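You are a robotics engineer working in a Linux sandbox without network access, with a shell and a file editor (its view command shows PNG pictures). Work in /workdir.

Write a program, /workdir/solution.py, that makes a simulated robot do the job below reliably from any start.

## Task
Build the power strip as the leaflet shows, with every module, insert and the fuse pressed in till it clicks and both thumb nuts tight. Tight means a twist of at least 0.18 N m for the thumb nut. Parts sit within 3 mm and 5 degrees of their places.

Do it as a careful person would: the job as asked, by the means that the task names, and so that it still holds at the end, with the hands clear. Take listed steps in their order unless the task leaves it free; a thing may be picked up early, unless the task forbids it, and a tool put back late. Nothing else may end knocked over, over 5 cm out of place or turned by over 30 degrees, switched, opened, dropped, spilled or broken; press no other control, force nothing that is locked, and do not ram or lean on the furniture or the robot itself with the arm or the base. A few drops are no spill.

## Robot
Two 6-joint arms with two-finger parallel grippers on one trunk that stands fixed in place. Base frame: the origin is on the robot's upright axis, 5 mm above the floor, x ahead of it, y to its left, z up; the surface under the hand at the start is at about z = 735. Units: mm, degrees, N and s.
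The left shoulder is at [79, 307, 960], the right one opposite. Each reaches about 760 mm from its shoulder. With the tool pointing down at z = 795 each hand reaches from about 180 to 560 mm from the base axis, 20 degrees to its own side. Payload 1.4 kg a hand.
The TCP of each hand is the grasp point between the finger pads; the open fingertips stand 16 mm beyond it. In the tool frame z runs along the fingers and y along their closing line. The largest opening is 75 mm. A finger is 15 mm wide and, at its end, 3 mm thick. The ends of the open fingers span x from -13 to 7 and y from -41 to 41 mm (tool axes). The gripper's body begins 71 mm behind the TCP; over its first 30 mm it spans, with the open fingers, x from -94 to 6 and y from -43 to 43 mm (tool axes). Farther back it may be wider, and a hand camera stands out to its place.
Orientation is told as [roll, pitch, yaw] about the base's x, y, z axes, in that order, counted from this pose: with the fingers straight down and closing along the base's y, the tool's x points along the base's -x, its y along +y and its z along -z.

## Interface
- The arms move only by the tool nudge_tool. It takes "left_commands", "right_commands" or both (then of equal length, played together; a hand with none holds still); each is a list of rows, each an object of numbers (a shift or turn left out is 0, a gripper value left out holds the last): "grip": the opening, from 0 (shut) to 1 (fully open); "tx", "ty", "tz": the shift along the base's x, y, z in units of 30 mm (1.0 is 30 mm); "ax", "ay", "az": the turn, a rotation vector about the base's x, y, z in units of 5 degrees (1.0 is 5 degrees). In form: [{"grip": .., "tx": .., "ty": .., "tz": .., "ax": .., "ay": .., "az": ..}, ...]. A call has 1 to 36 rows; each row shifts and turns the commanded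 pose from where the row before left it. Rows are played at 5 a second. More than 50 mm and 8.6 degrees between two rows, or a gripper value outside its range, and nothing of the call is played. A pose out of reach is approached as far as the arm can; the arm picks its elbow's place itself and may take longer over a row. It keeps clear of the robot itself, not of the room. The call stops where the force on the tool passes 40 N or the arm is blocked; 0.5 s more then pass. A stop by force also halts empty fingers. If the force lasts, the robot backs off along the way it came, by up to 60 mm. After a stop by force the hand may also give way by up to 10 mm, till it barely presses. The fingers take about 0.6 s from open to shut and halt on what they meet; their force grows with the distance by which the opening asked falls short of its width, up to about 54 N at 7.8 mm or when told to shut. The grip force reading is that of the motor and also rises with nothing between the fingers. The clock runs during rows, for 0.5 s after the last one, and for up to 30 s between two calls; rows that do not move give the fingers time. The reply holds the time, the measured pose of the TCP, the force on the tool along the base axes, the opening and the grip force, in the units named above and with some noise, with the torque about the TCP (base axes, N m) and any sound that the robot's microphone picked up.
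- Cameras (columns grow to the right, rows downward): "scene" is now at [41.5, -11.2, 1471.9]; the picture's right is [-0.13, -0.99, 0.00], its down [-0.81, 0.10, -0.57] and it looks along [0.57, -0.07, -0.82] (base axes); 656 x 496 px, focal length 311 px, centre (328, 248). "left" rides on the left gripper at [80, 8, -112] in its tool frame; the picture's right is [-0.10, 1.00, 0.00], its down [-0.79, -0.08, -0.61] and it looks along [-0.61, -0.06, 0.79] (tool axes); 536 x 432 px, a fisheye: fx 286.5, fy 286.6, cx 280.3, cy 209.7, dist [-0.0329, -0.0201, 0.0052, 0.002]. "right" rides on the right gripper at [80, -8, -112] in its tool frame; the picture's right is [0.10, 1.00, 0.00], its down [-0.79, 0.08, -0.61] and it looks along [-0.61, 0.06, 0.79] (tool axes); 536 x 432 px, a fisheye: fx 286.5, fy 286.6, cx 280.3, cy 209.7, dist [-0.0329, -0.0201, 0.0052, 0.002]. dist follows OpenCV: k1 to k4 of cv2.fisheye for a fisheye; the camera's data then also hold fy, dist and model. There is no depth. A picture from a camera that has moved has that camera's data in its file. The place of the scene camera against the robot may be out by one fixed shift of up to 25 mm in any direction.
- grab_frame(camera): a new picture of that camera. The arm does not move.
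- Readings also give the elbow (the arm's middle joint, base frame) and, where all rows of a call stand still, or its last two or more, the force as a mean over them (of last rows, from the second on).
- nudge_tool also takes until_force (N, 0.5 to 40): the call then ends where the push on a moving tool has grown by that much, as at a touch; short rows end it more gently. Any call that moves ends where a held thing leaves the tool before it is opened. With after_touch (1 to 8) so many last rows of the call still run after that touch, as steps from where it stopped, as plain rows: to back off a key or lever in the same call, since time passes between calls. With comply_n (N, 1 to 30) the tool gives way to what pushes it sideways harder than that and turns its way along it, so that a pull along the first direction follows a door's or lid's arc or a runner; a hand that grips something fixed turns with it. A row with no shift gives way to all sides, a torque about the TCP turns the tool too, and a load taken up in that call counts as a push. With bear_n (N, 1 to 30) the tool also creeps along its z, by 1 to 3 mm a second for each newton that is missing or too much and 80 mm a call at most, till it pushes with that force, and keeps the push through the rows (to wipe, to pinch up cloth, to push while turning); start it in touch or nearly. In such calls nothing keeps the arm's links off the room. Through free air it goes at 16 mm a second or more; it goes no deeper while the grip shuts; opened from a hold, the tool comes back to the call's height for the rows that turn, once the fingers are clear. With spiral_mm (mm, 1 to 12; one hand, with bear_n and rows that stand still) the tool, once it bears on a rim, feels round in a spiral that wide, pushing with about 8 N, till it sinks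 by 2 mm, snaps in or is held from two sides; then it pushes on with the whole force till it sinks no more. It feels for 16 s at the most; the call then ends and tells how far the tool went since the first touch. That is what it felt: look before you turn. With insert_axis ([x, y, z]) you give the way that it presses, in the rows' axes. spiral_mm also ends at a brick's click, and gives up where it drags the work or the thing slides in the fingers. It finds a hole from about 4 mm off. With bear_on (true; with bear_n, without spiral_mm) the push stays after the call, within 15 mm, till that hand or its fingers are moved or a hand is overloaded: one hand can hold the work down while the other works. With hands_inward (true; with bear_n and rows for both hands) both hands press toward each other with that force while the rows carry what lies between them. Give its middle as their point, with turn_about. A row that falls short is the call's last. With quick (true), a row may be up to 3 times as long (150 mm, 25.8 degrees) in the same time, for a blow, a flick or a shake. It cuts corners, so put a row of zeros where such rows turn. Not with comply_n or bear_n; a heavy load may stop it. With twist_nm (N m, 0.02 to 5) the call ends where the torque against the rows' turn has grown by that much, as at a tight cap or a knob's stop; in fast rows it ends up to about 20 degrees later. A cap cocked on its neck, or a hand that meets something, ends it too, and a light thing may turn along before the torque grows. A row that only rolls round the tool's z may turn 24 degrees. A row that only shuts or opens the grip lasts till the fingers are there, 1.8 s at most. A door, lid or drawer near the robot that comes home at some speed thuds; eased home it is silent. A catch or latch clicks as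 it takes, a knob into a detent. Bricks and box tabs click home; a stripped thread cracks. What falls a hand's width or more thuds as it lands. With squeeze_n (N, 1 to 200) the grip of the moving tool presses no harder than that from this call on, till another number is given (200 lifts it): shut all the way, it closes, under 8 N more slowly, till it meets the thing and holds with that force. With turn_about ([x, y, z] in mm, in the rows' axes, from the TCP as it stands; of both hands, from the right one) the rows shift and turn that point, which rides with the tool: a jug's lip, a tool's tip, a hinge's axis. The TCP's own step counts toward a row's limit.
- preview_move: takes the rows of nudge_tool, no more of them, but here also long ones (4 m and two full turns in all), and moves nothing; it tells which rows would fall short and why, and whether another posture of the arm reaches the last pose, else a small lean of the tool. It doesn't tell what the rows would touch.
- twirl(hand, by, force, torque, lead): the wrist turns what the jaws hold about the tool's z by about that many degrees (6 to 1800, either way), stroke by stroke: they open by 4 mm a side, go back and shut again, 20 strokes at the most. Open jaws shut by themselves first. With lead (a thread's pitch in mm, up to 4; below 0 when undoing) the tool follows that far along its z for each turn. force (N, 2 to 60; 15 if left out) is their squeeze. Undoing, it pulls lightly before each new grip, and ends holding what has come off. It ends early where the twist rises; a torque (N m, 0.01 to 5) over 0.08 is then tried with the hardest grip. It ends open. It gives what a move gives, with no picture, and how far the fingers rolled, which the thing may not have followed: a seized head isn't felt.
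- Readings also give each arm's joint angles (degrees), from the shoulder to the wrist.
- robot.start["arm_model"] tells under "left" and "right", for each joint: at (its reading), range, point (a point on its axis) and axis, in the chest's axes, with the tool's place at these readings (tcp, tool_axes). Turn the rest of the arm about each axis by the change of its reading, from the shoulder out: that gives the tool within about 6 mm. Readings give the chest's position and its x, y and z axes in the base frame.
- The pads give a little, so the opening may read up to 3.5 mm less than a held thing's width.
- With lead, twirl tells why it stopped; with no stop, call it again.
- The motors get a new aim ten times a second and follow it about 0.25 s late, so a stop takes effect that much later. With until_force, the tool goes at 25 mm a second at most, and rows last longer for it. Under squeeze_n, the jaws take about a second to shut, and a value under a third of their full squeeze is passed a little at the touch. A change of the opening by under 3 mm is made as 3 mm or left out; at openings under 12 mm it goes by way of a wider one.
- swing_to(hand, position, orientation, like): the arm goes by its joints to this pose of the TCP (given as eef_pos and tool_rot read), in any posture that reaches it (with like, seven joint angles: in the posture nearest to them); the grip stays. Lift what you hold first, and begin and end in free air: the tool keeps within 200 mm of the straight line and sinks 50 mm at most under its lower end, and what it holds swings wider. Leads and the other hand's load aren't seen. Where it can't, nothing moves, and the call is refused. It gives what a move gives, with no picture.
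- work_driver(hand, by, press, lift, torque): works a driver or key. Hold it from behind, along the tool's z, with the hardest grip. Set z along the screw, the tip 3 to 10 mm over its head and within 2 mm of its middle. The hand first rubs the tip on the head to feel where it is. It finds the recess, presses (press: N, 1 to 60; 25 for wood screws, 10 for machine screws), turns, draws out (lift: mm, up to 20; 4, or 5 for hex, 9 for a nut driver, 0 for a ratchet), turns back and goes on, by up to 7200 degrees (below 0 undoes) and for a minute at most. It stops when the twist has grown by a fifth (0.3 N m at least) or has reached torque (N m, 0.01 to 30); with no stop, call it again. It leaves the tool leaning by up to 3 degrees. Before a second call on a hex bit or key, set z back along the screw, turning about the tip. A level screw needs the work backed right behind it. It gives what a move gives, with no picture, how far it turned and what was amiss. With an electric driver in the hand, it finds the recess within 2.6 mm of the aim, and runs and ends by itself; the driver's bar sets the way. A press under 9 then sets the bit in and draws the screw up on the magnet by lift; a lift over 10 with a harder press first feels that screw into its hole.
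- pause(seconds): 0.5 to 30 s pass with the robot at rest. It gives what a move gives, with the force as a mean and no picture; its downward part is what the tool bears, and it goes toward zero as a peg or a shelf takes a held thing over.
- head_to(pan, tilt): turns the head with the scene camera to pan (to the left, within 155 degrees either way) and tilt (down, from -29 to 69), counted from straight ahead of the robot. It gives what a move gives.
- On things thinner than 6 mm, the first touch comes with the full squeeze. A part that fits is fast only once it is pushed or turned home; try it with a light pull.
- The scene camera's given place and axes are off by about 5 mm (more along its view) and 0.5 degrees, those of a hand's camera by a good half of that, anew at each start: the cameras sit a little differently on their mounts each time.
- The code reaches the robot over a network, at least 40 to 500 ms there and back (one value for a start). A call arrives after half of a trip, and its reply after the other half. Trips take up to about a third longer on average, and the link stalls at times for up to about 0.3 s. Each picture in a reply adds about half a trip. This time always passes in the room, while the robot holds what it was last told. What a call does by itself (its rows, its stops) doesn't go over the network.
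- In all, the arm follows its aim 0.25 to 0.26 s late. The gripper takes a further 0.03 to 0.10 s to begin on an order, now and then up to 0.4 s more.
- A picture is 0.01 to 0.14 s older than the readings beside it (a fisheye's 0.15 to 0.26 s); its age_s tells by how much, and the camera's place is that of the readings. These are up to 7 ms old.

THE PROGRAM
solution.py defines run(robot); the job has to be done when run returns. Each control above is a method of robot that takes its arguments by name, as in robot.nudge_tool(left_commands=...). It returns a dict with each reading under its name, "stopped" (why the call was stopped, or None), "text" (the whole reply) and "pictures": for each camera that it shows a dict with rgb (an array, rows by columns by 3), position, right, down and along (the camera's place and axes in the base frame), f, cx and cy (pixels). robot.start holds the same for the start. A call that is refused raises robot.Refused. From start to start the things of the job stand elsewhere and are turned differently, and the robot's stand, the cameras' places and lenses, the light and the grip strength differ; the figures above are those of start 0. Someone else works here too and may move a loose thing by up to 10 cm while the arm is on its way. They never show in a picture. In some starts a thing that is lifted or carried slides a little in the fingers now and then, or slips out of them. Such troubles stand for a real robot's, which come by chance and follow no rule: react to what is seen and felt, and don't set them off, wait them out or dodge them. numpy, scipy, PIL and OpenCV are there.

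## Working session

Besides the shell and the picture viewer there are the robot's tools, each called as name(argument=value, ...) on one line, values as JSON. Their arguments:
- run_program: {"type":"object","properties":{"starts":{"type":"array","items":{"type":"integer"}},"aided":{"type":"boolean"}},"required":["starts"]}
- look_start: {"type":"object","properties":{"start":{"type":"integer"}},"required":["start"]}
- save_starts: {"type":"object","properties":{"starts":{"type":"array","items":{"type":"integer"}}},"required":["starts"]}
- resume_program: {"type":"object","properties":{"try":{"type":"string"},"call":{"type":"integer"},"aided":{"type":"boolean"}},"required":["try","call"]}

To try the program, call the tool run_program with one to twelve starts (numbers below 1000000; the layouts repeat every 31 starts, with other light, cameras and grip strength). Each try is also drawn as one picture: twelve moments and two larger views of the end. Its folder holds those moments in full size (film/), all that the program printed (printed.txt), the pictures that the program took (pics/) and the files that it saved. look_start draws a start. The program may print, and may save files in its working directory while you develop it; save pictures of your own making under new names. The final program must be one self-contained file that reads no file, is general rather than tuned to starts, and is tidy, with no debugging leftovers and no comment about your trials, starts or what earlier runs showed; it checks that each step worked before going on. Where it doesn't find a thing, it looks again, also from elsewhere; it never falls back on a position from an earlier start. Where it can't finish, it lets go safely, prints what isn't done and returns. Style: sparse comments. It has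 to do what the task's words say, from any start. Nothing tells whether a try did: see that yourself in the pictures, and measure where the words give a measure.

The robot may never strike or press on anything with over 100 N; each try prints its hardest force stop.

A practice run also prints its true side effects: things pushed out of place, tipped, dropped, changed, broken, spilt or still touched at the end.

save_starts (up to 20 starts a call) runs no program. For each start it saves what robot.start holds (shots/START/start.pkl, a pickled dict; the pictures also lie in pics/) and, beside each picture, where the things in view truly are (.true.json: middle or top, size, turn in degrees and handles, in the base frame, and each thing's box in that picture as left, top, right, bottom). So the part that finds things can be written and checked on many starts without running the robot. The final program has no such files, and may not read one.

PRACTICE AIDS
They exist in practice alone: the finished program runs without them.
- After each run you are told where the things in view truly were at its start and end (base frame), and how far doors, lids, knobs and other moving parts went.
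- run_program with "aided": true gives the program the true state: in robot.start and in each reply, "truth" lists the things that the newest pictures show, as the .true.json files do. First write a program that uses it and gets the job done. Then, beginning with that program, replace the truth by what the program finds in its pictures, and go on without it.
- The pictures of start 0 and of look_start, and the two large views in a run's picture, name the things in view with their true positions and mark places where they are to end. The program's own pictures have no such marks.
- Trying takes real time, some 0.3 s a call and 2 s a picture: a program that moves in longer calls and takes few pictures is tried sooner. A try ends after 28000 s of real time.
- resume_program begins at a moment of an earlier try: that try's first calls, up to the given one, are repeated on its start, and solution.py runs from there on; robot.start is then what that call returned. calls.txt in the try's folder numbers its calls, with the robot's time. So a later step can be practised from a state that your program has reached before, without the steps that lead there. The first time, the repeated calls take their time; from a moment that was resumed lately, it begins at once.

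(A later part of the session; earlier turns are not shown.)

View /tmp/a.png

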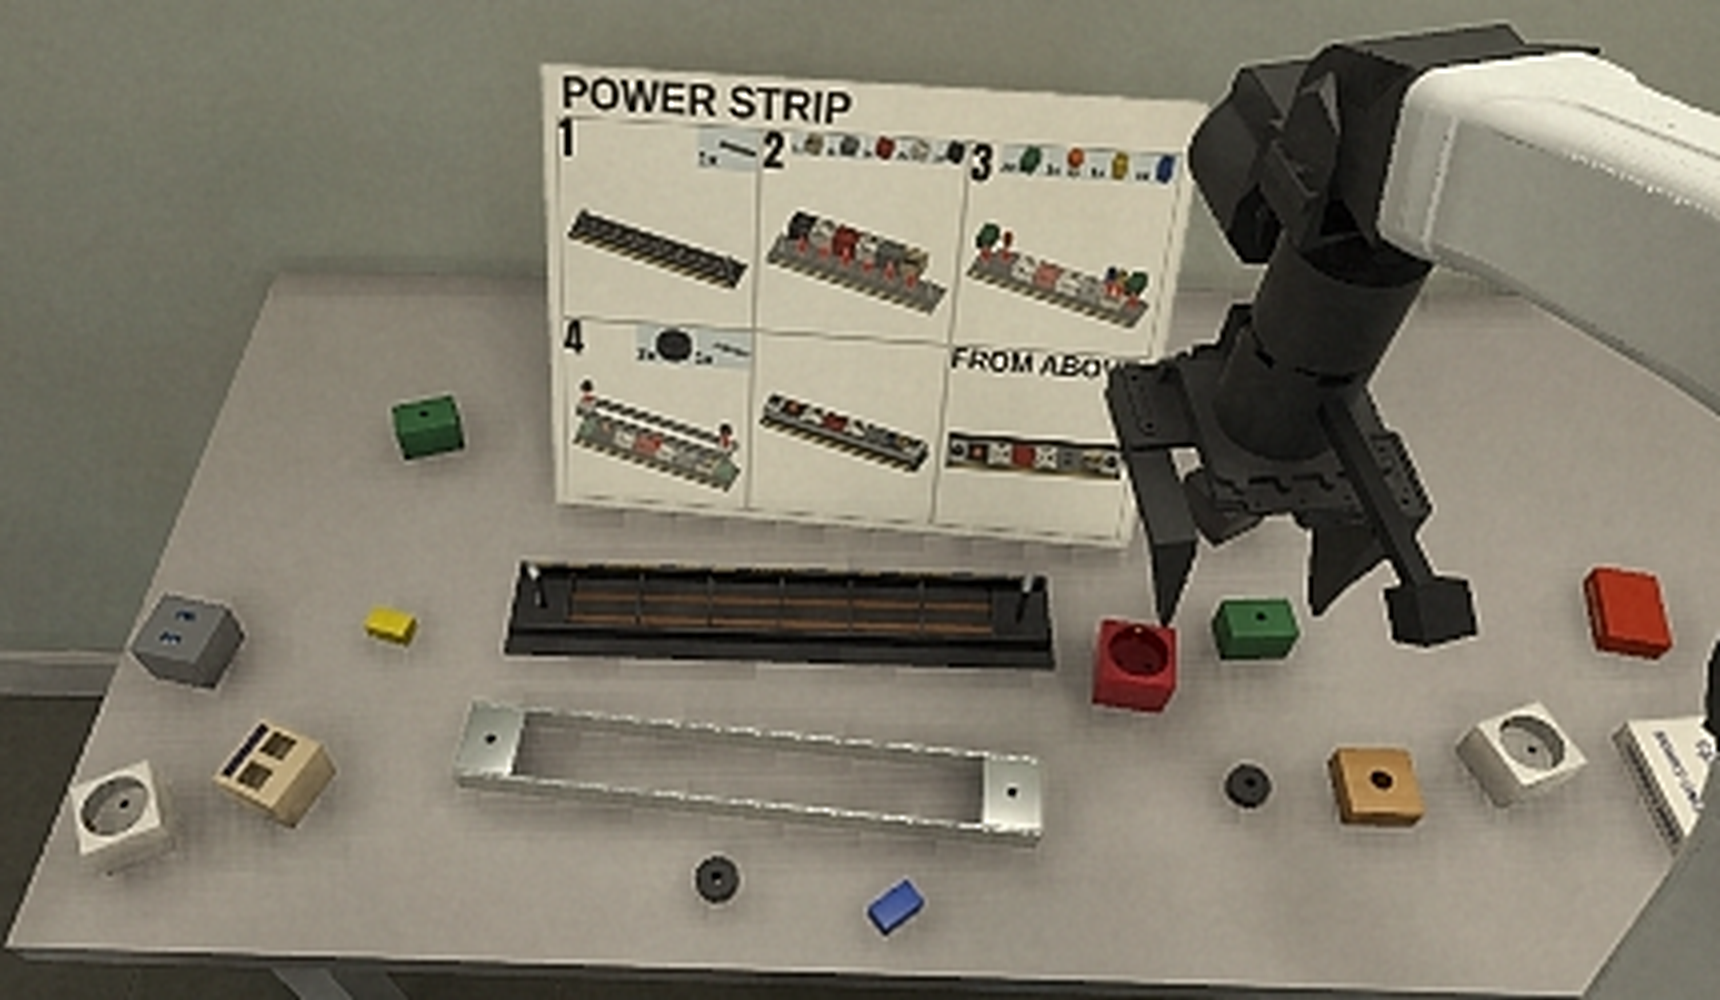

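View /tmp/m0.png

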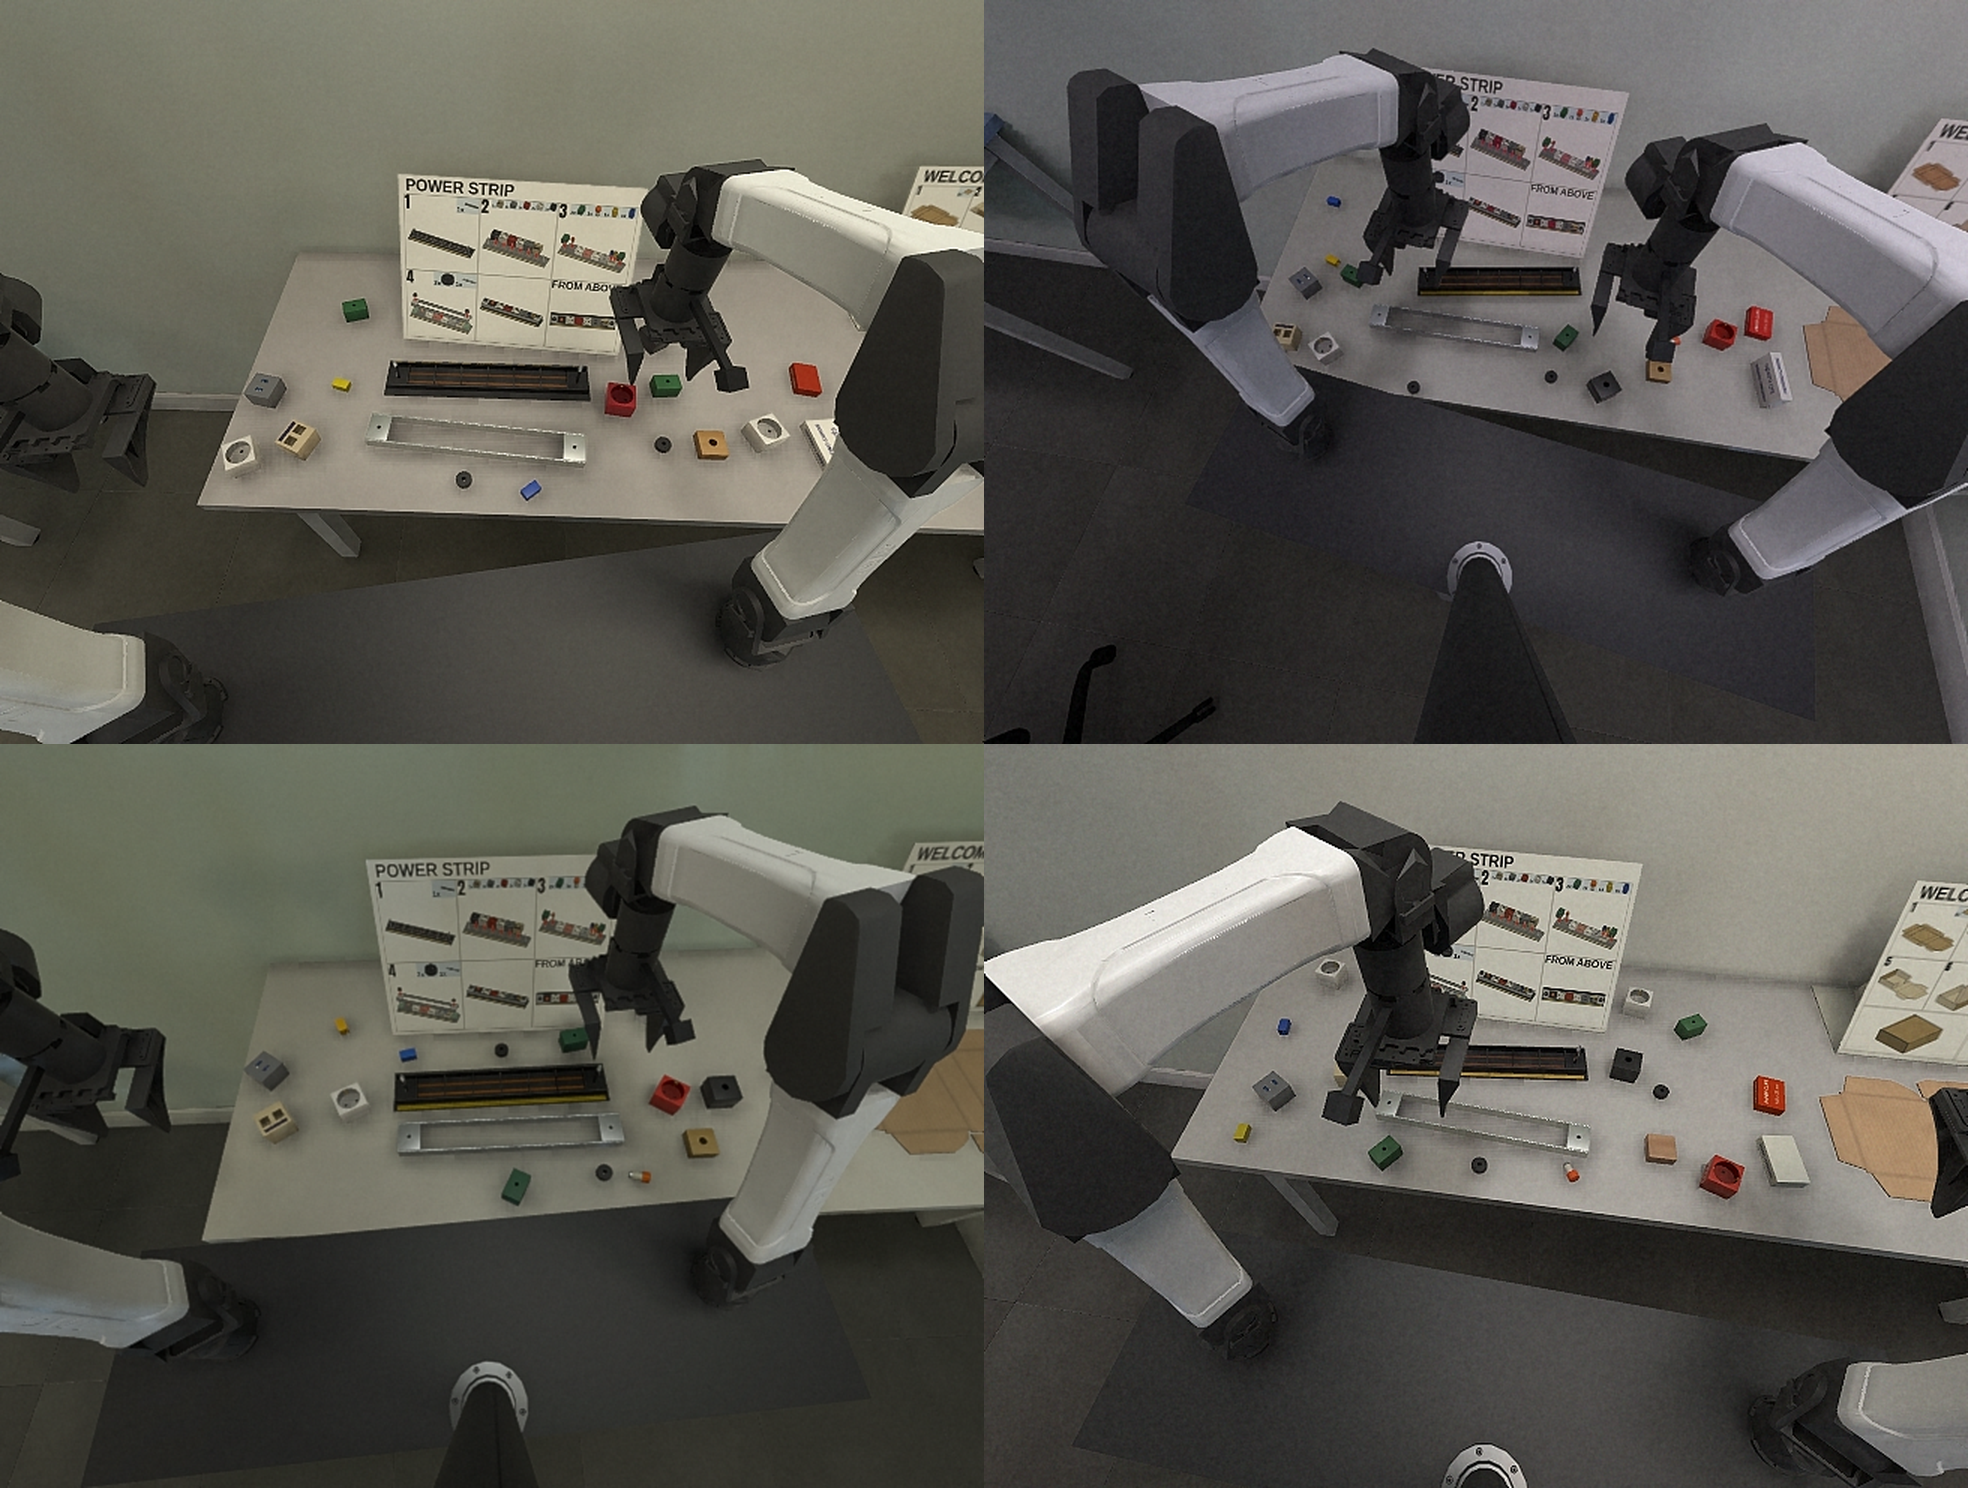

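View /tmp/m1.png

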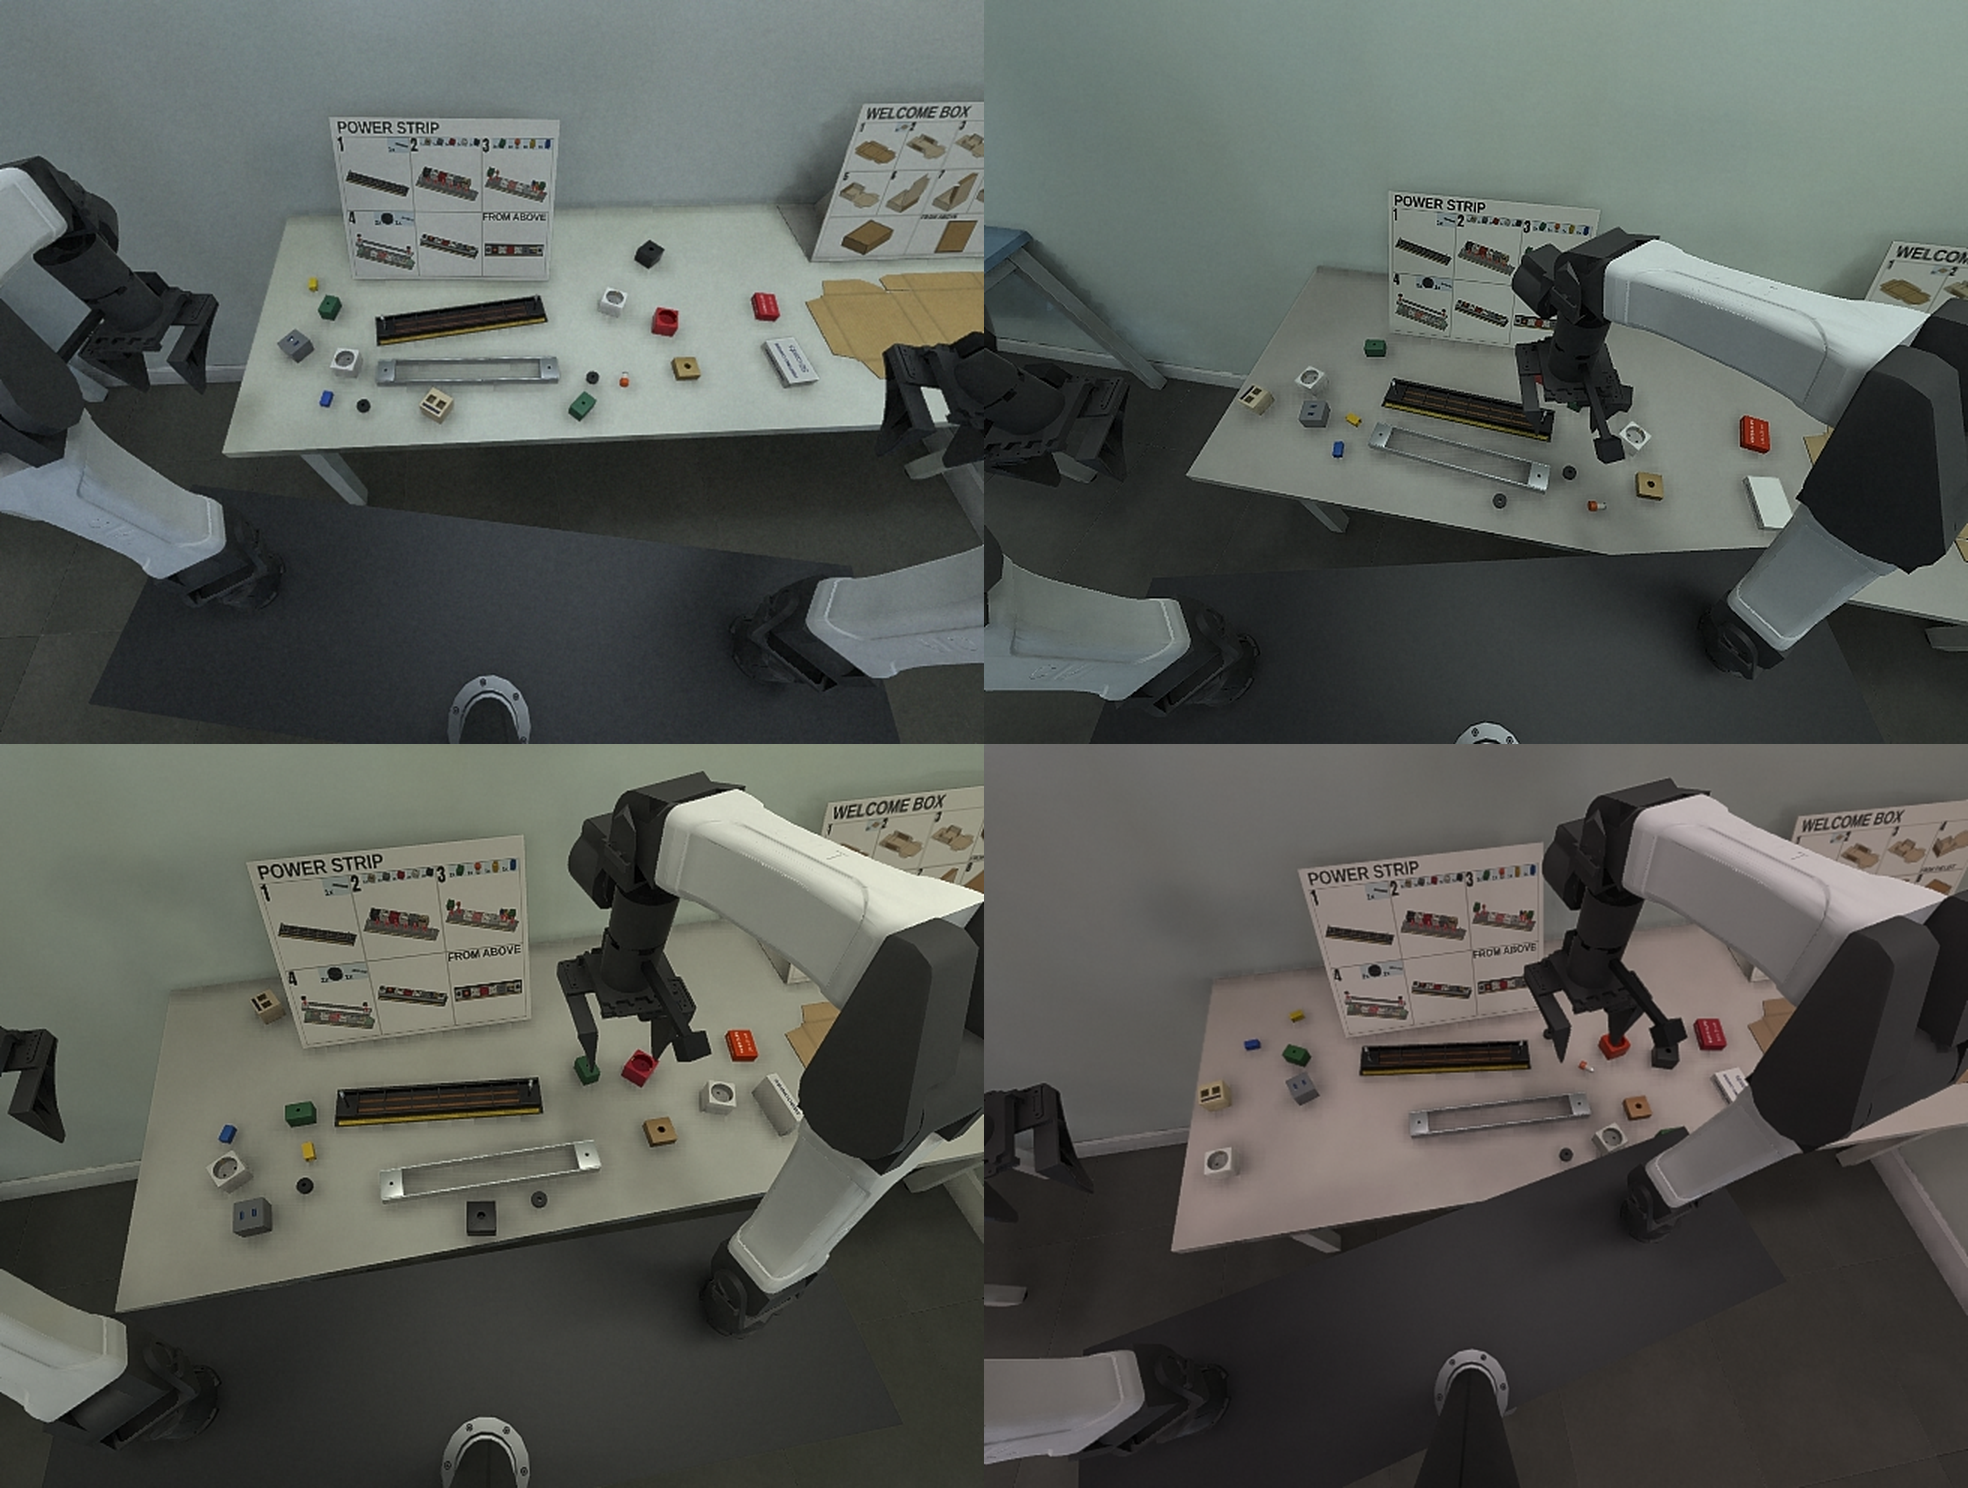

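```bash
cd /workdir; python3 -c "
import json,glob
for s in range(12):
  d={}
  for c in ('scene','left','right'):
    try: t=json.load(open(f'shots/{s}/pics/000_{c}.true.json'))
    except: continue
    for k in t:
      if k not in ('time_s','things'): print('KEY',k,t[k])
    for x in t['things']: d[(x['name'],tuple(x['centre']))]=x
  print('---',s)
  for k in sorted(d):
    x=d[k]
    if s<3 or x['name'] in('module channel','fuse carrier','data insert','fuse block') or x['tilt']: print(x['name'],x['centre'],x['size'],x['yaw'],x['tilt'],x['foot_top_z'],{a:b for a,b in x.items() if a not in ('name','centre','size','yaw','tilt','foot_top_z','box')})
"
```

```text
--- 0
charger module [537.0, 338.0, 753.0] [48.0, 46.0, 37.0] -111.0 0 [735.0, 771.0] {}
data insert [297.0, -103.0, 742.0] [15.0, 17.0, 30.0] 119.0 90 [735.0, 750.0] {}
data insert [540.0, 207.0, 742.0] [15.0, 17.0, 30.0] -115.0 90 [735.0, 750.0] {}
data module [429.0, 269.0, 753.0] [48.0, 46.0, 37.0] 148.0 0 [735.0, 771.0] {}
end block [457.0, -378.0, 750.0] [31.0, 46.0, 31.0] -5.0 0 [735.0, 765.0] {}
end block [716.0, 186.0, 750.0] [31.0, 46.0, 31.0] 8.0 0 [735.0, 765.0] {}
fuse block [336.0, -416.0, 745.0] [45.0, 45.0, 20.0] -99.0 0 [735.0, 755.0] {}
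fuse carrier [461.0, -512.0, 743.0] [18.0, 18.0, 33.0] -94.0 81 [730.0, 756.0] {}
fuse module [567.0, -393.0, 753.0] [48.0, 46.0, 37.0] -158.0 0 [735.0, 771.0] {}
mains module [342.0, -509.0, 753.0] [48.0, 46.0, 37.0] -78.0 0 [735.0, 771.0] {}
mains module [409.0, 356.0, 753.0] [48.0, 46.0, 37.0] -162.0 0 [735.0, 771.0] {}
mains module [437.0, -286.0, 753.0] [48.0, 46.0, 37.0] -107.0 0 [735.0, 771.0] {}
module channel [518.0, -61.0, 763.0] [375.0, 77.0, 56.0] 81.0 0 [735.0, 791.0] {}
strip cover [396.0, -25.0, 745.0] [367.0, 53.0, 21.0] 76.0 0 [735.0, 756.0] {}
thumb nut [328.0, 1.0, 742.0] [26.0, 25.0, 15.0] -17.0 0 [735.0, 750.0] {}
thumb nut [347.0, -337.0, 742.0] [26.0, 25.0, 15.0] -175.0 0 [735.0, 750.0] {}
--- 1
charger module [365.0, 505.0, 750.0] [45.0, 43.0, 34.0] 61.0 0 [732.0, 767.0] {}
data insert [442.0, 482.0, 740.0] [14.0, 16.0, 28.0] 77.0 90 [732.0, 747.0] {}
data insert [598.0, 550.0, 740.0] [14.0, 16.0, 28.0] 88.0 90 [732.0, 747.0] {}
data module [239.0, 487.0, 750.0] [45.0, 43.0, 34.0] 100.0 0 [732.0, 767.0] {}
end block [400.0, -49.0, 747.0] [29.0, 43.0, 29.0] 64.0 0 [733.0, 761.0] {}
end block [413.0, 418.0, 747.0] [29.0, 43.0, 29.0] 168.0 0 [733.0, 761.0] {}
fuse block [385.0, -239.0, 742.0] [42.0, 42.0, 19.0] -82.0 0 [732.0, 752.0] {}
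fuse carrier [455.0, -258.0, 740.0] [17.0, 17.0, 31.0] 175.0 81 [728.0, 753.0] {}
fuse module [317.0, -140.0, 750.0] [45.0, 43.0, 34.0] 131.0 0 [732.0, 767.0] {}
mains module [238.0, 399.0, 750.0] [45.0, 43.0, 34.0] 144.0 0 [732.0, 767.0] {}
mains module [495.0, -344.0, 750.0] [45.0, 43.0, 34.0] -99.0 0 [732.0, 767.0] {}
mains module [573.0, -253.0, 750.0] [45.0, 43.0, 34.0] 111.0 0 [732.0, 767.0] {}
module channel [499.0, 116.0, 759.0] [352.0, 73.0, 53.0] -73.0 0 [733.0, 785.0] {}
strip cover [360.0, 174.0, 742.0] [345.0, 50.0, 20.0] 97.0 0 [733.0, 752.0] {}
thumb nut [215.0, 209.0, 740.0] [24.0, 23.0, 14.0] 43.0 0 [732.0, 747.0] {}
thumb nut [312.0, -40.0, 740.0] [24.0, 23.0, 14.0] 13.0 0 [732.0, 747.0] {}
--- 2
charger module [498.0, 366.0, 753.0] [51.0, 49.0, 39.0] 141.0 0 [733.0, 772.0] {}
data insert [520.0, 107.0, 741.0] [16.0, 18.0, 31.0] -79.0 90 [733.0, 749.0] {}
data insert [601.0, 238.0, 741.0] [16.0, 18.0, 31.0] 22.0 90 [733.0, 749.0] {}
data module [389.0, 335.0, 753.0] [51.0, 49.0, 39.0] -58.0 0 [733.0, 772.0] {}
end block [237.0, -70.0, 750.0] [32.0, 49.0, 32.0] -121.0 0 [733.0, 766.0] {}
end block [520.0, -215.0, 750.0] [32.0, 49.0, 32.0] 8.0 0 [733.0, 766.0] {}
fuse block [287.0, -398.0, 744.0] [47.0, 47.0, 22.0] -93.0 0 [733.0, 755.0] {}
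fuse carrier [239.0, -279.0, 742.0] [19.0, 19.0, 35.0] 123.0 81 [728.0, 756.0] {}
fuse module [379.0, -460.0, 753.0] [51.0, 49.0, 39.0] 89.0 0 [733.0, 772.0] {}
mains module [381.0, -365.0, 753.0] [51.0, 49.0, 39.0] -127.0 0 [733.0, 772.0] {}
mains module [416.0, 206.0, 753.0] [51.0, 49.0, 39.0] 113.0 0 [733.0, 772.0] {}
mains module [574.0, -387.0, 753.0] [51.0, 49.0, 39.0] -44.0 0 [733.0, 772.0] {}
module channel [435.0, -65.0, 763.0] [397.0, 82.0, 59.0] -92.0 0 [733.0, 793.0] {}
strip cover [334.0, -71.0, 745.0] [389.0, 56.0, 22.0] -92.0 0 [733.0, 756.0] {}
thumb nut [250.0, -221.0, 741.0] [27.0, 26.0, 16.0] -104.0 0 [733.0, 750.0] {}
thumb nut [513.0, -74.0, 741.0] [27.0, 26.0, 16.0] 145.0 0 [733.0, 750.0] {}
--- 3
--- 4
data insert [364.0, 345.0, 747.0] [14.0, 16.0, 27.0] 179.0 90 [740.0, 754.0] {}
data insert [626.0, 457.0, 747.0] [14.0, 16.0, 27.0] 18.0 90 [740.0, 754.0] {}
fuse carrier [472.0, -191.0, 748.0] [17.0, 17.0, 30.0] -10.0 81 [737.0, 758.0] {}
module channel [575.0, 131.0, 766.0] [343.0, 71.0, 51.0] -73.0 0 [740.0, 791.0] {}
--- 5
data insert [390.0, 252.0, 751.0] [14.0, 16.0, 27.0] 0.0 90 [744.0, 758.0] {}
data insert [453.0, 232.0, 751.0] [14.0, 16.0, 27.0] 56.0 90 [744.0, 758.0] {}
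fuse block [291.0, -310.0, 754.0] [41.0, 41.0, 19.0] -103.0 0 [744.0, 763.0] {}
fuse carrier [262.0, -211.0, 752.0] [17.0, 17.0, 30.0] -141.0 81 [740.0, 764.0] {}
module channel [470.0, 6.0, 770.0] [345.0, 71.0, 52.0] -106.0 0 [745.0, 796.0] {}
--- 6
data insert [393.0, 219.0, 741.0] [14.0, 16.0, 27.0] 11.0 90 [734.0, 748.0] {}
data insert [446.0, 350.0, 741.0] [14.0, 16.0, 27.0] 161.0 90 [734.0, 748.0] {}
fuse block [337.0, -346.0, 744.0] [42.0, 42.0, 19.0] -89.0 0 [734.0, 753.0] {}
fuse carrier [633.0, -366.0, 742.0] [17.0, 17.0, 30.0] -109.0 81 [730.0, 754.0] {}
module channel [455.0, 3.0, 760.0] [348.0, 72.0, 52.0] -95.0 0 [734.0, 786.0] {}
--- 7
data insert [654.0, 218.0, 751.0] [14.0, 16.0, 27.0] -96.0 90 [744.0, 758.0] {}
data insert [697.0, 120.0, 751.0] [14.0, 16.0, 27.0] 99.0 90 [744.0, 758.0] {}
fuse block [250.0, -441.0, 753.0] [41.0, 41.0, 19.0] -101.0 0 [744.0, 763.0] {}
fuse carrier [366.0, -396.0, 752.0] [17.0, 17.0, 30.0] -85.0 81 [740.0, 764.0] {}
module channel [489.0, -141.0, 770.0] [341.0, 70.0, 51.0] -108.0 0 [744.0, 795.0] {}
--- 8
data insert [287.0, 4.0, 739.0] [15.0, 17.0, 30.0] 44.0 90 [732.0, 747.0] {}
data insert [631.0, 212.0, 739.0] [15.0, 17.0, 30.0] 118.0 90 [732.0, 747.0] {}
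fuse block [294.0, -398.0, 742.0] [45.0, 45.0, 20.0] -97.0 0 [732.0, 752.0] {}
fuse carrier [504.0, -330.0, 740.0] [18.0, 18.0, 33.0] -49.0 81 [727.0, 753.0] {}
module channel [478.0, -58.0, 760.0] [375.0, 77.0, 56.0] -97.0 0 [732.0, 788.0] {}
--- 9
data insert [207.0, 330.0, 739.0] [14.0, 16.0, 27.0] 89.0 90 [732.0, 745.0] {}
data insert [535.0, 157.0, 739.0] [14.0, 16.0, 27.0] -10.0 90 [732.0, 745.0] {}
fuse block [350.0, -334.0, 752.0] [41.0, 41.0, 19.0] -86.0 90 [732.0, 772.0] {}
fuse carrier [402.0, -48.0, 739.0] [17.0, 17.0, 30.0] 4.0 81 [727.0, 751.0] {}
module channel [463.0, 35.0, 757.0] [341.0, 70.0, 51.0] -86.0 0 [732.0, 783.0] {}
--- 10
data insert [514.0, 241.0, 743.0] [14.0, 16.0, 27.0] 112.0 90 [736.0, 750.0] {}
data insert [748.0, 215.0, 743.0] [14.0, 16.0, 27.0] 172.0 90 [736.0, 750.0] {}
fuse block [307.0, -346.0, 745.0] [41.0, 41.0, 19.0] -102.0 0 [736.0, 755.0] {}
fuse carrier [538.0, -450.0, 744.0] [17.0, 17.0, 30.0] -26.0 81 [732.0, 756.0] {}
module channel [513.0, 12.0, 762.0] [342.0, 71.0, 51.0] -107.0 0 [736.0, 787.0] {}
--- 11
data insert [599.0, 450.0, 740.0] [15.0, 17.0, 30.0] -139.0 90 [732.0, 747.0] {}
data insert [628.0, 308.0, 740.0] [15.0, 17.0, 30.0] 32.0 90 [732.0, 747.0] {}
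fuse block [370.0, -270.0, 742.0] [45.0, 45.0, 21.0] -97.0 0 [732.0, 753.0] {}
fuse carrier [609.0, -41.0, 740.0] [18.0, 18.0, 33.0] -29.0 81 [727.0, 754.0] {}
module channel [523.0, 68.0, 760.0] [378.0, 78.0, 56.0] -92.0 0 [732.0, 789.0] {}
```

look_start(start=4)

```text
t: 0.0
left_eef_pos: [259.5, 465.3, 955.9]
left_tool_rot: [0.5, 0.6, 0.0]
left_force: [0.2, -0.1, 0.3]
left_ft_torque: [-0.02, -0.02, 0.02]
left_finger_gap: 74.9
left_grip_force: 0.0
left_joint angles: [-33.8, 5.3, 0.0, 104.6, 70.3, 90.7, -33.8]
left_elbow: [97.1, 325.1, 1223.1]
right_eef_pos: [265.5, -461.5, 984.0]
right_tool_rot: [-0.8, 0.4, -0.1]
right_force: [-0.5, 0.5, -1.5]
right_ft_torque: [-0.01, -0.01, 0.01]
right_finger_gap: 74.9
right_grip_force: 0.1
right_joint angles: [-32.4, 5.3, 0.0, 98.2, 76.4, 90.8, -32.4]
right_elbow: [98.0, -324.0, 1223.0]
chest position: [-0.2, 0.1, 960.1]
chest axes: [[1.0, 0.0, 0.0], [0.0, 1.0, 0.0], [0.0, 0.0, 1.0]]
head pan, tilt: [6.6, 59.0]
pictures: runs/002_start4/pics/000_scene.png, runs/002_start4/pics/000_right.png, runs/002_start4/pics/000_left.png
```

View /workdir/runs/002_start4/pics/000_scene.png

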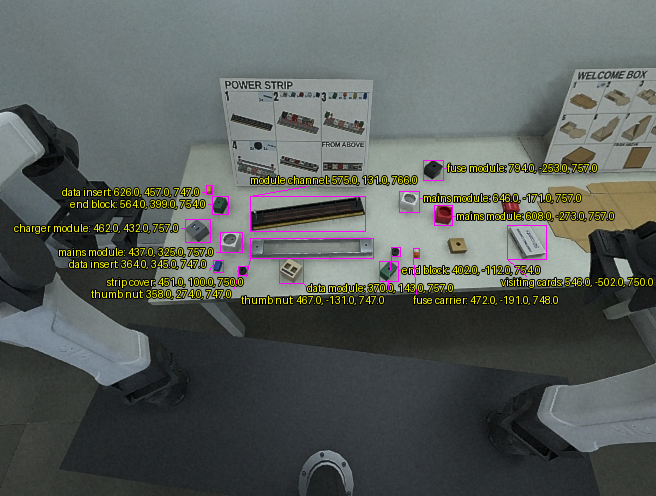

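save_starts(starts=[12,13,14,15,16,17,18,19,20])

```text
shots/12: start.pkl, pics/000_scene.true.json, pics/000_right.true.json, pics/000_left.true.json
shots/13: start.pkl, pics/000_scene.true.json, pics/000_right.true.json, pics/000_left.true.json
shots/14: start.pkl, pics/000_scene.true.json, pics/000_right.true.json, pics/000_left.true.json
shots/15: start.pkl, pics/000_scene.true.json, pics/000_right.true.json, pics/000_left.true.json
shots/16: start.pkl, pics/000_scene.true.json, pics/000_right.true.json, pics/000_left.true.json
shots/17: start.pkl, pics/000_scene.true.json, pics/000_right.true.json, pics/000_left.true.json
shots/18: start.pkl, pics/000_scene.true.json, pics/000_right.true.json, pics/000_left.true.json
shots/19: start.pkl, pics/000_scene.true.json, pics/000_right.true.json, pics/000_left.true.json
shots/20: start.pkl, pics/000_scene.true.json, pics/000_right.true.json, pics/000_left.true.json
```

```bash
mkdir -p /workdir/dev; cd /workdir; cat > dev/ex0.py <<'EOF'
import numpy as np, pickle, os, time
from scipy.spatial.transform import Rotation as Rot
R0=np.diag([-1.,1,-1])
def rpy(r,p,y): return Rot.from_euler('xyz',[r,p,y],degrees=True).as_matrix()@R0
def rv(R): return Rot.from_matrix(R).as_rotvec(degrees=True)
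class X:
    def __init__(s,robot):
        s.r=robot; s.last=robot.start; s.log=[]
    def pose(s,h): return np.array(s.last[h+'_eef_pos']),rpy(*s.last[h+'_tool_rot'])
    def rel(s,h,d,w=(0,0,0),grip=None,n=None,still=2,**kw):
        d=np.array(d,float);w=np.array(w,float)
        n=n or max(1,int(np.ceil(max(np.linalg.norm(d)/30,np.linalg.norm(w)/7))))
        row=dict(zip(['tx','ty','tz','ax','ay','az'],map(float,np.r_[d/n/30,w/n/5])))
        if grip is not None: row['grip']=grip
        s.last=s.r.nudge_tool(**{h+'_commands':[row]*n+[{}]*still},**kw)
        return s.last
    def go(s,h,p,R,**kw):
        p0,Ra=s.pose(h); s.rel(h,np.array(p)-p0,rv(R@Ra.T),**kw)
        p1,R1=s.pose(h)
        print('go',h,np.round(p),'err',np.round(p1-p,1),np.round(rv(R1@R.T),1),s.last[h+'_force'],s.last['stopped'],s.last['t'])
    def snap(s,c,tag=''):
        r=s.r.grab_frame(camera=c); s.log.append((tag,c,r,{k:v for k,v in s.last.items() if k!='pictures'})); return r
    def save(s): pickle.dump(s.log,open('log.pkl','wb'))
EOF
cp dev/ex0.py solution.py; cat >> solution.py <<'EOF'
def run(robot):
    x=X(robot)
    print(os.getcwd(), list(robot.start.keys()))
    x.go('right',[250,-480,980],rpy(0,0,-40))
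    print(x.last['text']); print({k:v for k,v in x.last.items() if k not in('pictures','text')}, list(x.last.get('pictures',{})))
    for i in range(2):
        x.rel('right',[0,0,0]); print(x.pose('right')[0])
    r=x.snap('scene'); print(r['text'], list(r.keys()))
    x.go('right',[420,-100,900],rpy(0,-55,0)); x.snap('right')
    x.go('right',[520,-200,830],rpy(0,-50,0)); x.snap('right')
    x.go('right',[540,-200,800],rpy(0,-50,0)); x.snap('right')
    x.go('right',[540,-70,830],rpy(0,-50,0)); x.snap('right')
    x.go('right',[540,60,830],rpy(0,-50,0)); x.snap('right')
    x.go('right',[570,60,950],rpy(0,-50,0)); x.snap('right')
    x.go('right',[570,-70,950],rpy(0,-50,0)); x.snap('right')
    x.go('right',[570,-200,950],rpy(0,-50,0)); x.snap('right')
    x.snap('scene')
    x.go('right',[480,-200,850],rpy(0,0,0)); x.snap('right')
    x.go('right',[480,-200,820],rpy(0,0,0)); x.snap('right')
    x.go('right',[480,-70,820],rpy(0,0,0)); x.snap('right')
    x.go('right',[435,-150,830],rpy(0,0,90)); x.snap('right')
    x.go('right',[420,-410,810],rpy(0,0,0)); x.snap('right')
    x.go('right',[280,-260,800],rpy(0,0,0)); x.snap('right')
    print(x.last['text'])
    print(robot.preview_move(right_commands=[{'tx':15}])['text'])
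    x.save()
EOF
cat > dev/px.py <<'EOF'
import pickle,numpy as np,sys
d=pickle.load(open('/workdir/shots/2/start.pkl','rb'))['pictures']['scene']
def ray(u,v): return d['along']+d['right']*(u-d['cx'])/d['f']+d['down']*(v-d['cy'])/d['f']
for u,v in [(390/1.5,(1034-744)/1.5),(580/1.5,(1028-744)/1.5)]:
    r=ray(u,v); print(d['position']+r*(733-d['position'][2])/r[2])
for z in (950,1000,1050):
    r=ray(366/1.5,(860-744)/1.5); print(d['position']+r*(z-d['position'][2])/r[2])
EOF
python3 dev/px.py
```

```text
[595.25486244 150.56009464 733.        ]
[ 574.10825719 -240.70205945  733.        ]
[827.58233031 151.83538136 950.        ]
[ 749.26478468  136.2602312  1000.        ]
[ 670.94723906  120.68508103 1050.        ]
```

run_program(starts=[2], aided=true)

```text
start 2: the program ran to its end; ended at 41 s after 34 calls; force stops 0; side effects: none; picture: runs/004_start2/film.png
truly, at the start (base frame, mm): module channel middle [435.0, -65.0, 763.0], turned -92.0 degrees; end block middle [237.0, -70.0, 750.0], turned -121.0 degrees; end block middle [520.0, -215.0, 750.0], turned 8.0 degrees; strip cover middle [334.0, -71.0, 745.0], turned -92.0 degrees; fuse module middle [379.0, -460.0, 753.0], turned 89.0 degrees; mains module middle [416.0, 206.0, 753.0], turned 113.0 degrees; mains module middle [381.0, -365.0, 753.0], turned -127.0 degrees; mains module middle [574.0, -387.0, 753.0], turned -44.0 degrees; charger module middle [498.0, 366.0, 753.0], turned 141.0 degrees; data module middle [389.0, 335.0, 753.0], turned -58.0 degrees; data insert middle [520.0, 107.0, 741.0], turned -79.0 degrees; data insert middle [601.0, 238.0, 741.0], turned 22.0 degrees; fuse carrier middle [239.0, -279.0, 742.0], turned 123.0 degrees; thumb nut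 middle [513.0, -74.0, 741.0], turned 145.0 degrees; thumb nut middle [250.0, -221.0, 741.0], turned -104.0 degrees; fuse block middle [287.0, -398.0, 744.0], turned -93.0 degrees
truly, at the end (base frame, mm): module channel middle [435.0, -65.0, 763.0], turned -92.0 degrees; end block middle [237.0, -70.0, 750.0], turned -121.0 degrees; end block middle [520.0, -215.0, 750.0], turned 8.0 degrees; strip cover middle [334.0, -71.0, 745.0], turned -92.0 degrees; fuse module middle [379.0, -460.0, 753.0], turned 89.0 degrees; mains module middle [416.0, 206.0, 753.0], turned 113.0 degrees; mains module middle [381.0, -365.0, 753.0], turned -127.0 degrees; mains module middle [574.0, -387.0, 753.0], turned -44.0 degrees; charger module middle [498.0, 366.0, 753.0], turned 141.0 degrees; data module middle [389.0, 335.0, 753.0], turned -58.0 degrees; data insert middle [520.0, 107.0, 741.0], turned -79.0 degrees; data insert middle [601.0, 238.0, 741.0], turned 22.0 degrees; fuse carrier middle [239.0, -279.0, 742.0], turned 123.0 degrees; thumb nut middle [513.0, -74.0, 741.0], turned 145.0 degrees; thumb nut middle [250.0, -221.0, 741.0], turned -104.0 degrees; fuse block middle [287.0, -398.0, 744.0], turned -93.0 degrees
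, {'name': 'fuse block', 'centre': [287.0, -398.0, 744.0], 'size': [47.0, 47.0, 22.0], 'yaw': -93.0, 'tilt': 0, 'foot_top_z': [733.0, 755.0]}]} []
[ 250.2 -478.4  979.8]
[ 250.2 -478.4  979.8]
taken ['stopped', 'text', 'taken', 'truth', 'pictures']
go right [ 420 -100  900] err [-3.  -4.6  0.3] [ 0.5  1.  -0.1] [-1.2, -0.7, 0.6] None 9.6
go right [ 520 -200  830] err [0.  3.3 2.9] [-0.6 -1.   0. ] [-1.6, 0.0, 0.2] None 11.9
go right [ 540 -200  800] err [0.1 0.2 0.5] [-0.2  0.3 -0. ] [-1.1, 0.2, 1.1] None 13.5
go right [540 -70 830] err [ 3.4 -2.2  2.2] [ 0.5 -0.5  0.8] [-1.8, -1.2, -0.3] None 15.6
go right [540  60 830] err [0.9 0.6 1.4] [0.2 0.3 0. ] [-1.9, -1.7, -0.3] None 17.8
go right [570  60 950] err [-1.2  2.4  2.5] [ 0.4 -0.6 -0.5] [-0.7, -0.1, 0.4] None 19.9
go right [570 -70 950] err [ -1.4  -0.4 -17.5] [-1.6  1.6 -0.2] [4.1, 3.0, -0.2] None 22.1
go right [ 570 -200  950] err [ 0.8 -0.1  1.8] [0.5 0.4 0.1] [2.0, 0.4, -0.4] None 24.2
go right [ 480 -200  850] err [ 1.  -1.  11.8] [ 0.  -2.   0.5] [-2.2, -0.4, -0.6] None 27.1
go right [ 480 -200  820] err [1.9 0.1 2.8] [ 0.1 -0.2  0.2] [0.2, -0.5, 0.9] None 28.7
go right [480 -70 820] err [ 0.1 -3.7 -2.6] [ 0.1 -0.1 -0.6] [-1.2, -1.1, 1.0] None 30.9
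go right [ 435 -150  830] err [-4.9  1.9 -9.9] [-1.4  1.1 -0.9] [2.0, 0.8, -0.3] None 34.6
go right [ 420 -410  810] err [1.4 1.7 7.3] [-1.2 -0.6  1.6] [-2.0, 0.1, 0.1] None 38.3
go right [ 280 -260  800] err [-1.1 -2.2 -5. ] [-0.4  1.1 -0.7] [1.2, -0.2, -0.9] None 40.9
t: 40.9
left_eef_pos: [295.2, 413.7, 950.7]
left_tool_rot: [0.9, 0.0, 0.4]
left_force: [0.0, -0.2, 0.5]
left_mean force: [0.2, -0.07, -0.56]
left_ft_torque: [-0.02, 0.02, 0.01]
left_finger_gap: 75.1
left_grip_force: 0.0
left_joint angles: [-21.7, 6.5, 0.0, 104.4, 68.7, 90.8, -21.4]
left_elbow: [105.9, 317.9, 1222.0]
right_eef_pos: [278.9, -262.2, 795.0]
right_tool_rot: [-0.4, 1.1, -0.7]
right_force: [1.2, -0.2, -0.9]
right_mean force: [1.68, 0.0, -0.84]
right_ft_torque: [0.0, -0.02, -0.01]
right_finger_gap: 75.1
right_grip_force: 0.1
right_joint angles: [8.2, 16.0, 0.0, 133.1, 32.1, 90.3, 8.9]
right_elbow: [152.1, -287.0, 1213.9]
right joints allow a turn about the tool's z of: [110.0, -130.0]
chest position: [0.1, 0.1, 960.0]
chest axes: [[1.0, 0.0, 0.0], [0.0, 1.0, 0.0], [0.0, 0.0, 1.0]]
head pan, tilt: [-5.3, 63.6]
right hand would fall short: row 1 (row 1: joint 4 at its end (1 is at the shoulder); short by 186.0 mm and 0.0 degrees; no clear posture reaches the last pose from here)
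```

```bash
cd /workdir; ls runs/004_start2 runs/004_start2/pics runs/004_start2/film; cut -c1-900 runs/004_start2/printed.txt | head -30; head -5 runs/004_start2/calls.txt | cut -c1-300
cat > dev/mont.py <<'EOF'
import sys
from PIL import Image, ImageDraw
# usage: mont.py out scale cols rot files...
out,sc,cols,rot=sys.argv[1],float(sys.argv[2]),int(sys.argv[3]),int(sys.argv[4]); fs=sys.argv[5:]
ims=[]
for f in fs:
    crop=None
    if '@' in f: f,c=f.split('@'); crop=tuple(map(int,c.split(',')))
    im=Image.open(f).convert('RGB')
    if crop: im=im.crop(crop)
    if rot and 'scene' not in f: im=im.rotate(180)
    im=im.resize((int(im.width*sc),int(im.height*sc)),Image.LANCZOS)
    ImageDraw.Draw(im).text((2,2),f.split('/')[-1],fill=(255,255,0)); ims.append(im)
w=max(i.width for i in ims);h=max(i.height for i in ims)
M=Image.new('RGB',(w*cols,h*((len(ims)+cols-1)//cols)))
for k,i in enumerate(ims): M.paste(i,((k%cols)*w,(k//cols)*h))
M.save(out)
EOF
```

```text
runs/004_start2:
calls.txt
film
film.png
log.pkl
pics
printed.txt
solution.py

runs/004_start2/film:
00_0s.png
01_5s.png
02_5s.png
03_5s.png
04_12s.png
05_18s.png
06_24s.png
07_24s.png
08_31s.png
09_31s.png
10_38s.png
11_41s.png

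runs/004_start2/pics:
000_left.json
000_left.png
000_right.json
000_right.png
000_scene.json
000_scene.png
005_scene.json
005_scene.png
007_right.json
007_right.png
010_right.json
010_right.png
012_right.json
012_right.png
014_right.json
014_right.png
017_right.json
017_right.png
019_right.json
019_right.png
021_right.json
021_right.png
024_right.json
024_right.png
025_scene.json
025_scene.png
027_right.json
027_right.png
029_right.json
029_right.png
032_right.json
032_right.png
034_right.json
034_right.png
037_right.json
037_right.png
039_right.json
039_right.png
/workdir/runs/004_start2 ['stopped', 'text', 't', 'left_eef_pos', 'left_tool_rot', 'left_force', 'left_ft_torque', 'left_finger_gap', 'left_grip_force', 'left_joint angles', 'left_elbow', 'right_eef_pos', 'right_tool_rot', 'right_force', 'right_ft_torque', 'right_finger_gap', 'right_grip_force', 'right_joint angles', 'right_elbow', 'chest position', 'chest axes', 'head pan, tilt', 'truth', 'pictures', 'arm_model']
go right [ 250 -480  980] err [ 0.2  1.6 -0.2] [-0.2 -0.1 -0.2] [-0.2, 1.0, -1.4] None 3.0
t: 3.0
left_eef_pos: [295.3, 413.7, 950.7]
left_tool_rot: [0.9, 0.0, 0.4]
left_force: [0.3, 0.4, 0.0]
left_mean force: [-0.23, -0.15, -0.03]
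left_ft_torque: [-0.01, 0.0, 0.02]
left_finger_gap: 75.1
left_grip_force: 0.0
left_joint angles: [-21.7, 6.5, 0.0, 104.4, 68.7, 90.8, -21.4]
left_elbow: [106.0, 318.0, 1222.1]
right_eef_pos: [250.2, -478.4, 979.8]
right_tool_rot: [-0.1, -0.2, -40.2]
right_force: [-0.2, 1.0, -1.4]
right_mean force: [-1.18, 1.73, -1.06]
right_ft_torque: [-0.05, -0.05, -0.04]
right_finger_gap: 75.1
right_grip_force: 0.1
right_joint angles: [-42.7, 6.9, 0.0, 97.3, 75.6, 90.1, -2.6]
right_elbow: [97.8, -335.0, 1222.0]
right joints allow a turn about the tool's z of: [130.0, -120.0]
chest position: [0.1, 0.1, 960.0]
chest axes: [[1.0, 0.0, 0.0], [0.0, 1.0, 0.0], [0.0, 0.0, 1.0]]
head pan, tilt: [-5.3, 63.6]
{'stopped': None, 't': 3.0, 'left_eef_pos': [295.3, 413.7, 950.7], 'left_tool_rot': [0.9, 0.0, 0.4], 'left_force': [0.3, 0.4, 0.0], 'left_mean force': [-0.23, -0.15, -0.03], 'left_ft_torque': [-0.01, 0.0, 0.02], 'left_finger_gap': 75.1, 'left_grip_force': 0.0, 'left_joint angles': [-21.7, 6.5, 0.0, 104.4, 68.7, 90.8, -21.4], 'left_elbow': [106.0, 318.0, 1222.1], 'right_eef_pos': [250.2, -478.4, 979.8], 'right_tool_rot': [-0.1, -0.2, -40.2], 'right_force': [-0.2, 1.0, -1.4], 'right_mean force': [-1.18, 1.73, -1.06], 'right_ft_torque': [-0.05, -0.05, -0.04], 'right_finger_gap': 75.1, 'right_grip_force': 0.1, 'right_joint angles': [-42.7, 6.9, 0.0, 97.3, 75.6, 90.1, -2.6], 'right_elbow': [97.8, -335.0, 1222.0], "right joints allow a turn about the tool's z of": [130.0, -120.0], 'chest position': [0.1, 0.1, 960.0], 'chest axes': [[1.0, 0.0, 0.0], [0.0, 1.0, 0.0], [0.0, 0.0, 1.0]], 'head pan,
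[ 250.2 -478.4  979.8]
[ 250.2 -478.4  979.8]
taken ['stopped', 'text', 'taken', 'truth', 'pictures']
go right [ 420 -100  900] err [-3.  -4.6  0.3] [ 0.5  1.  -0.1] [-1.2, -0.7, 0.6] None 9.6
1 3.0 s nudge_tool
2 4.2 s nudge_tool
3 5.4 s nudge_tool
4 5.5 s grab_frame
5 9.6 s nudge_tool
```

```bash
cd /workdir/runs/004_start2/pics; python3 /workdir/dev/mont.py /tmp/a.png 2 2 1 012_right.png@50,0,536,330 014_right.png@50,0,536,330 017_right.png@50,0,536,330 021_right.png@50,0,536,330 024_right.png@50,0,536,330 019_right.png@50,0,536,330
```

```text
(no output)
```

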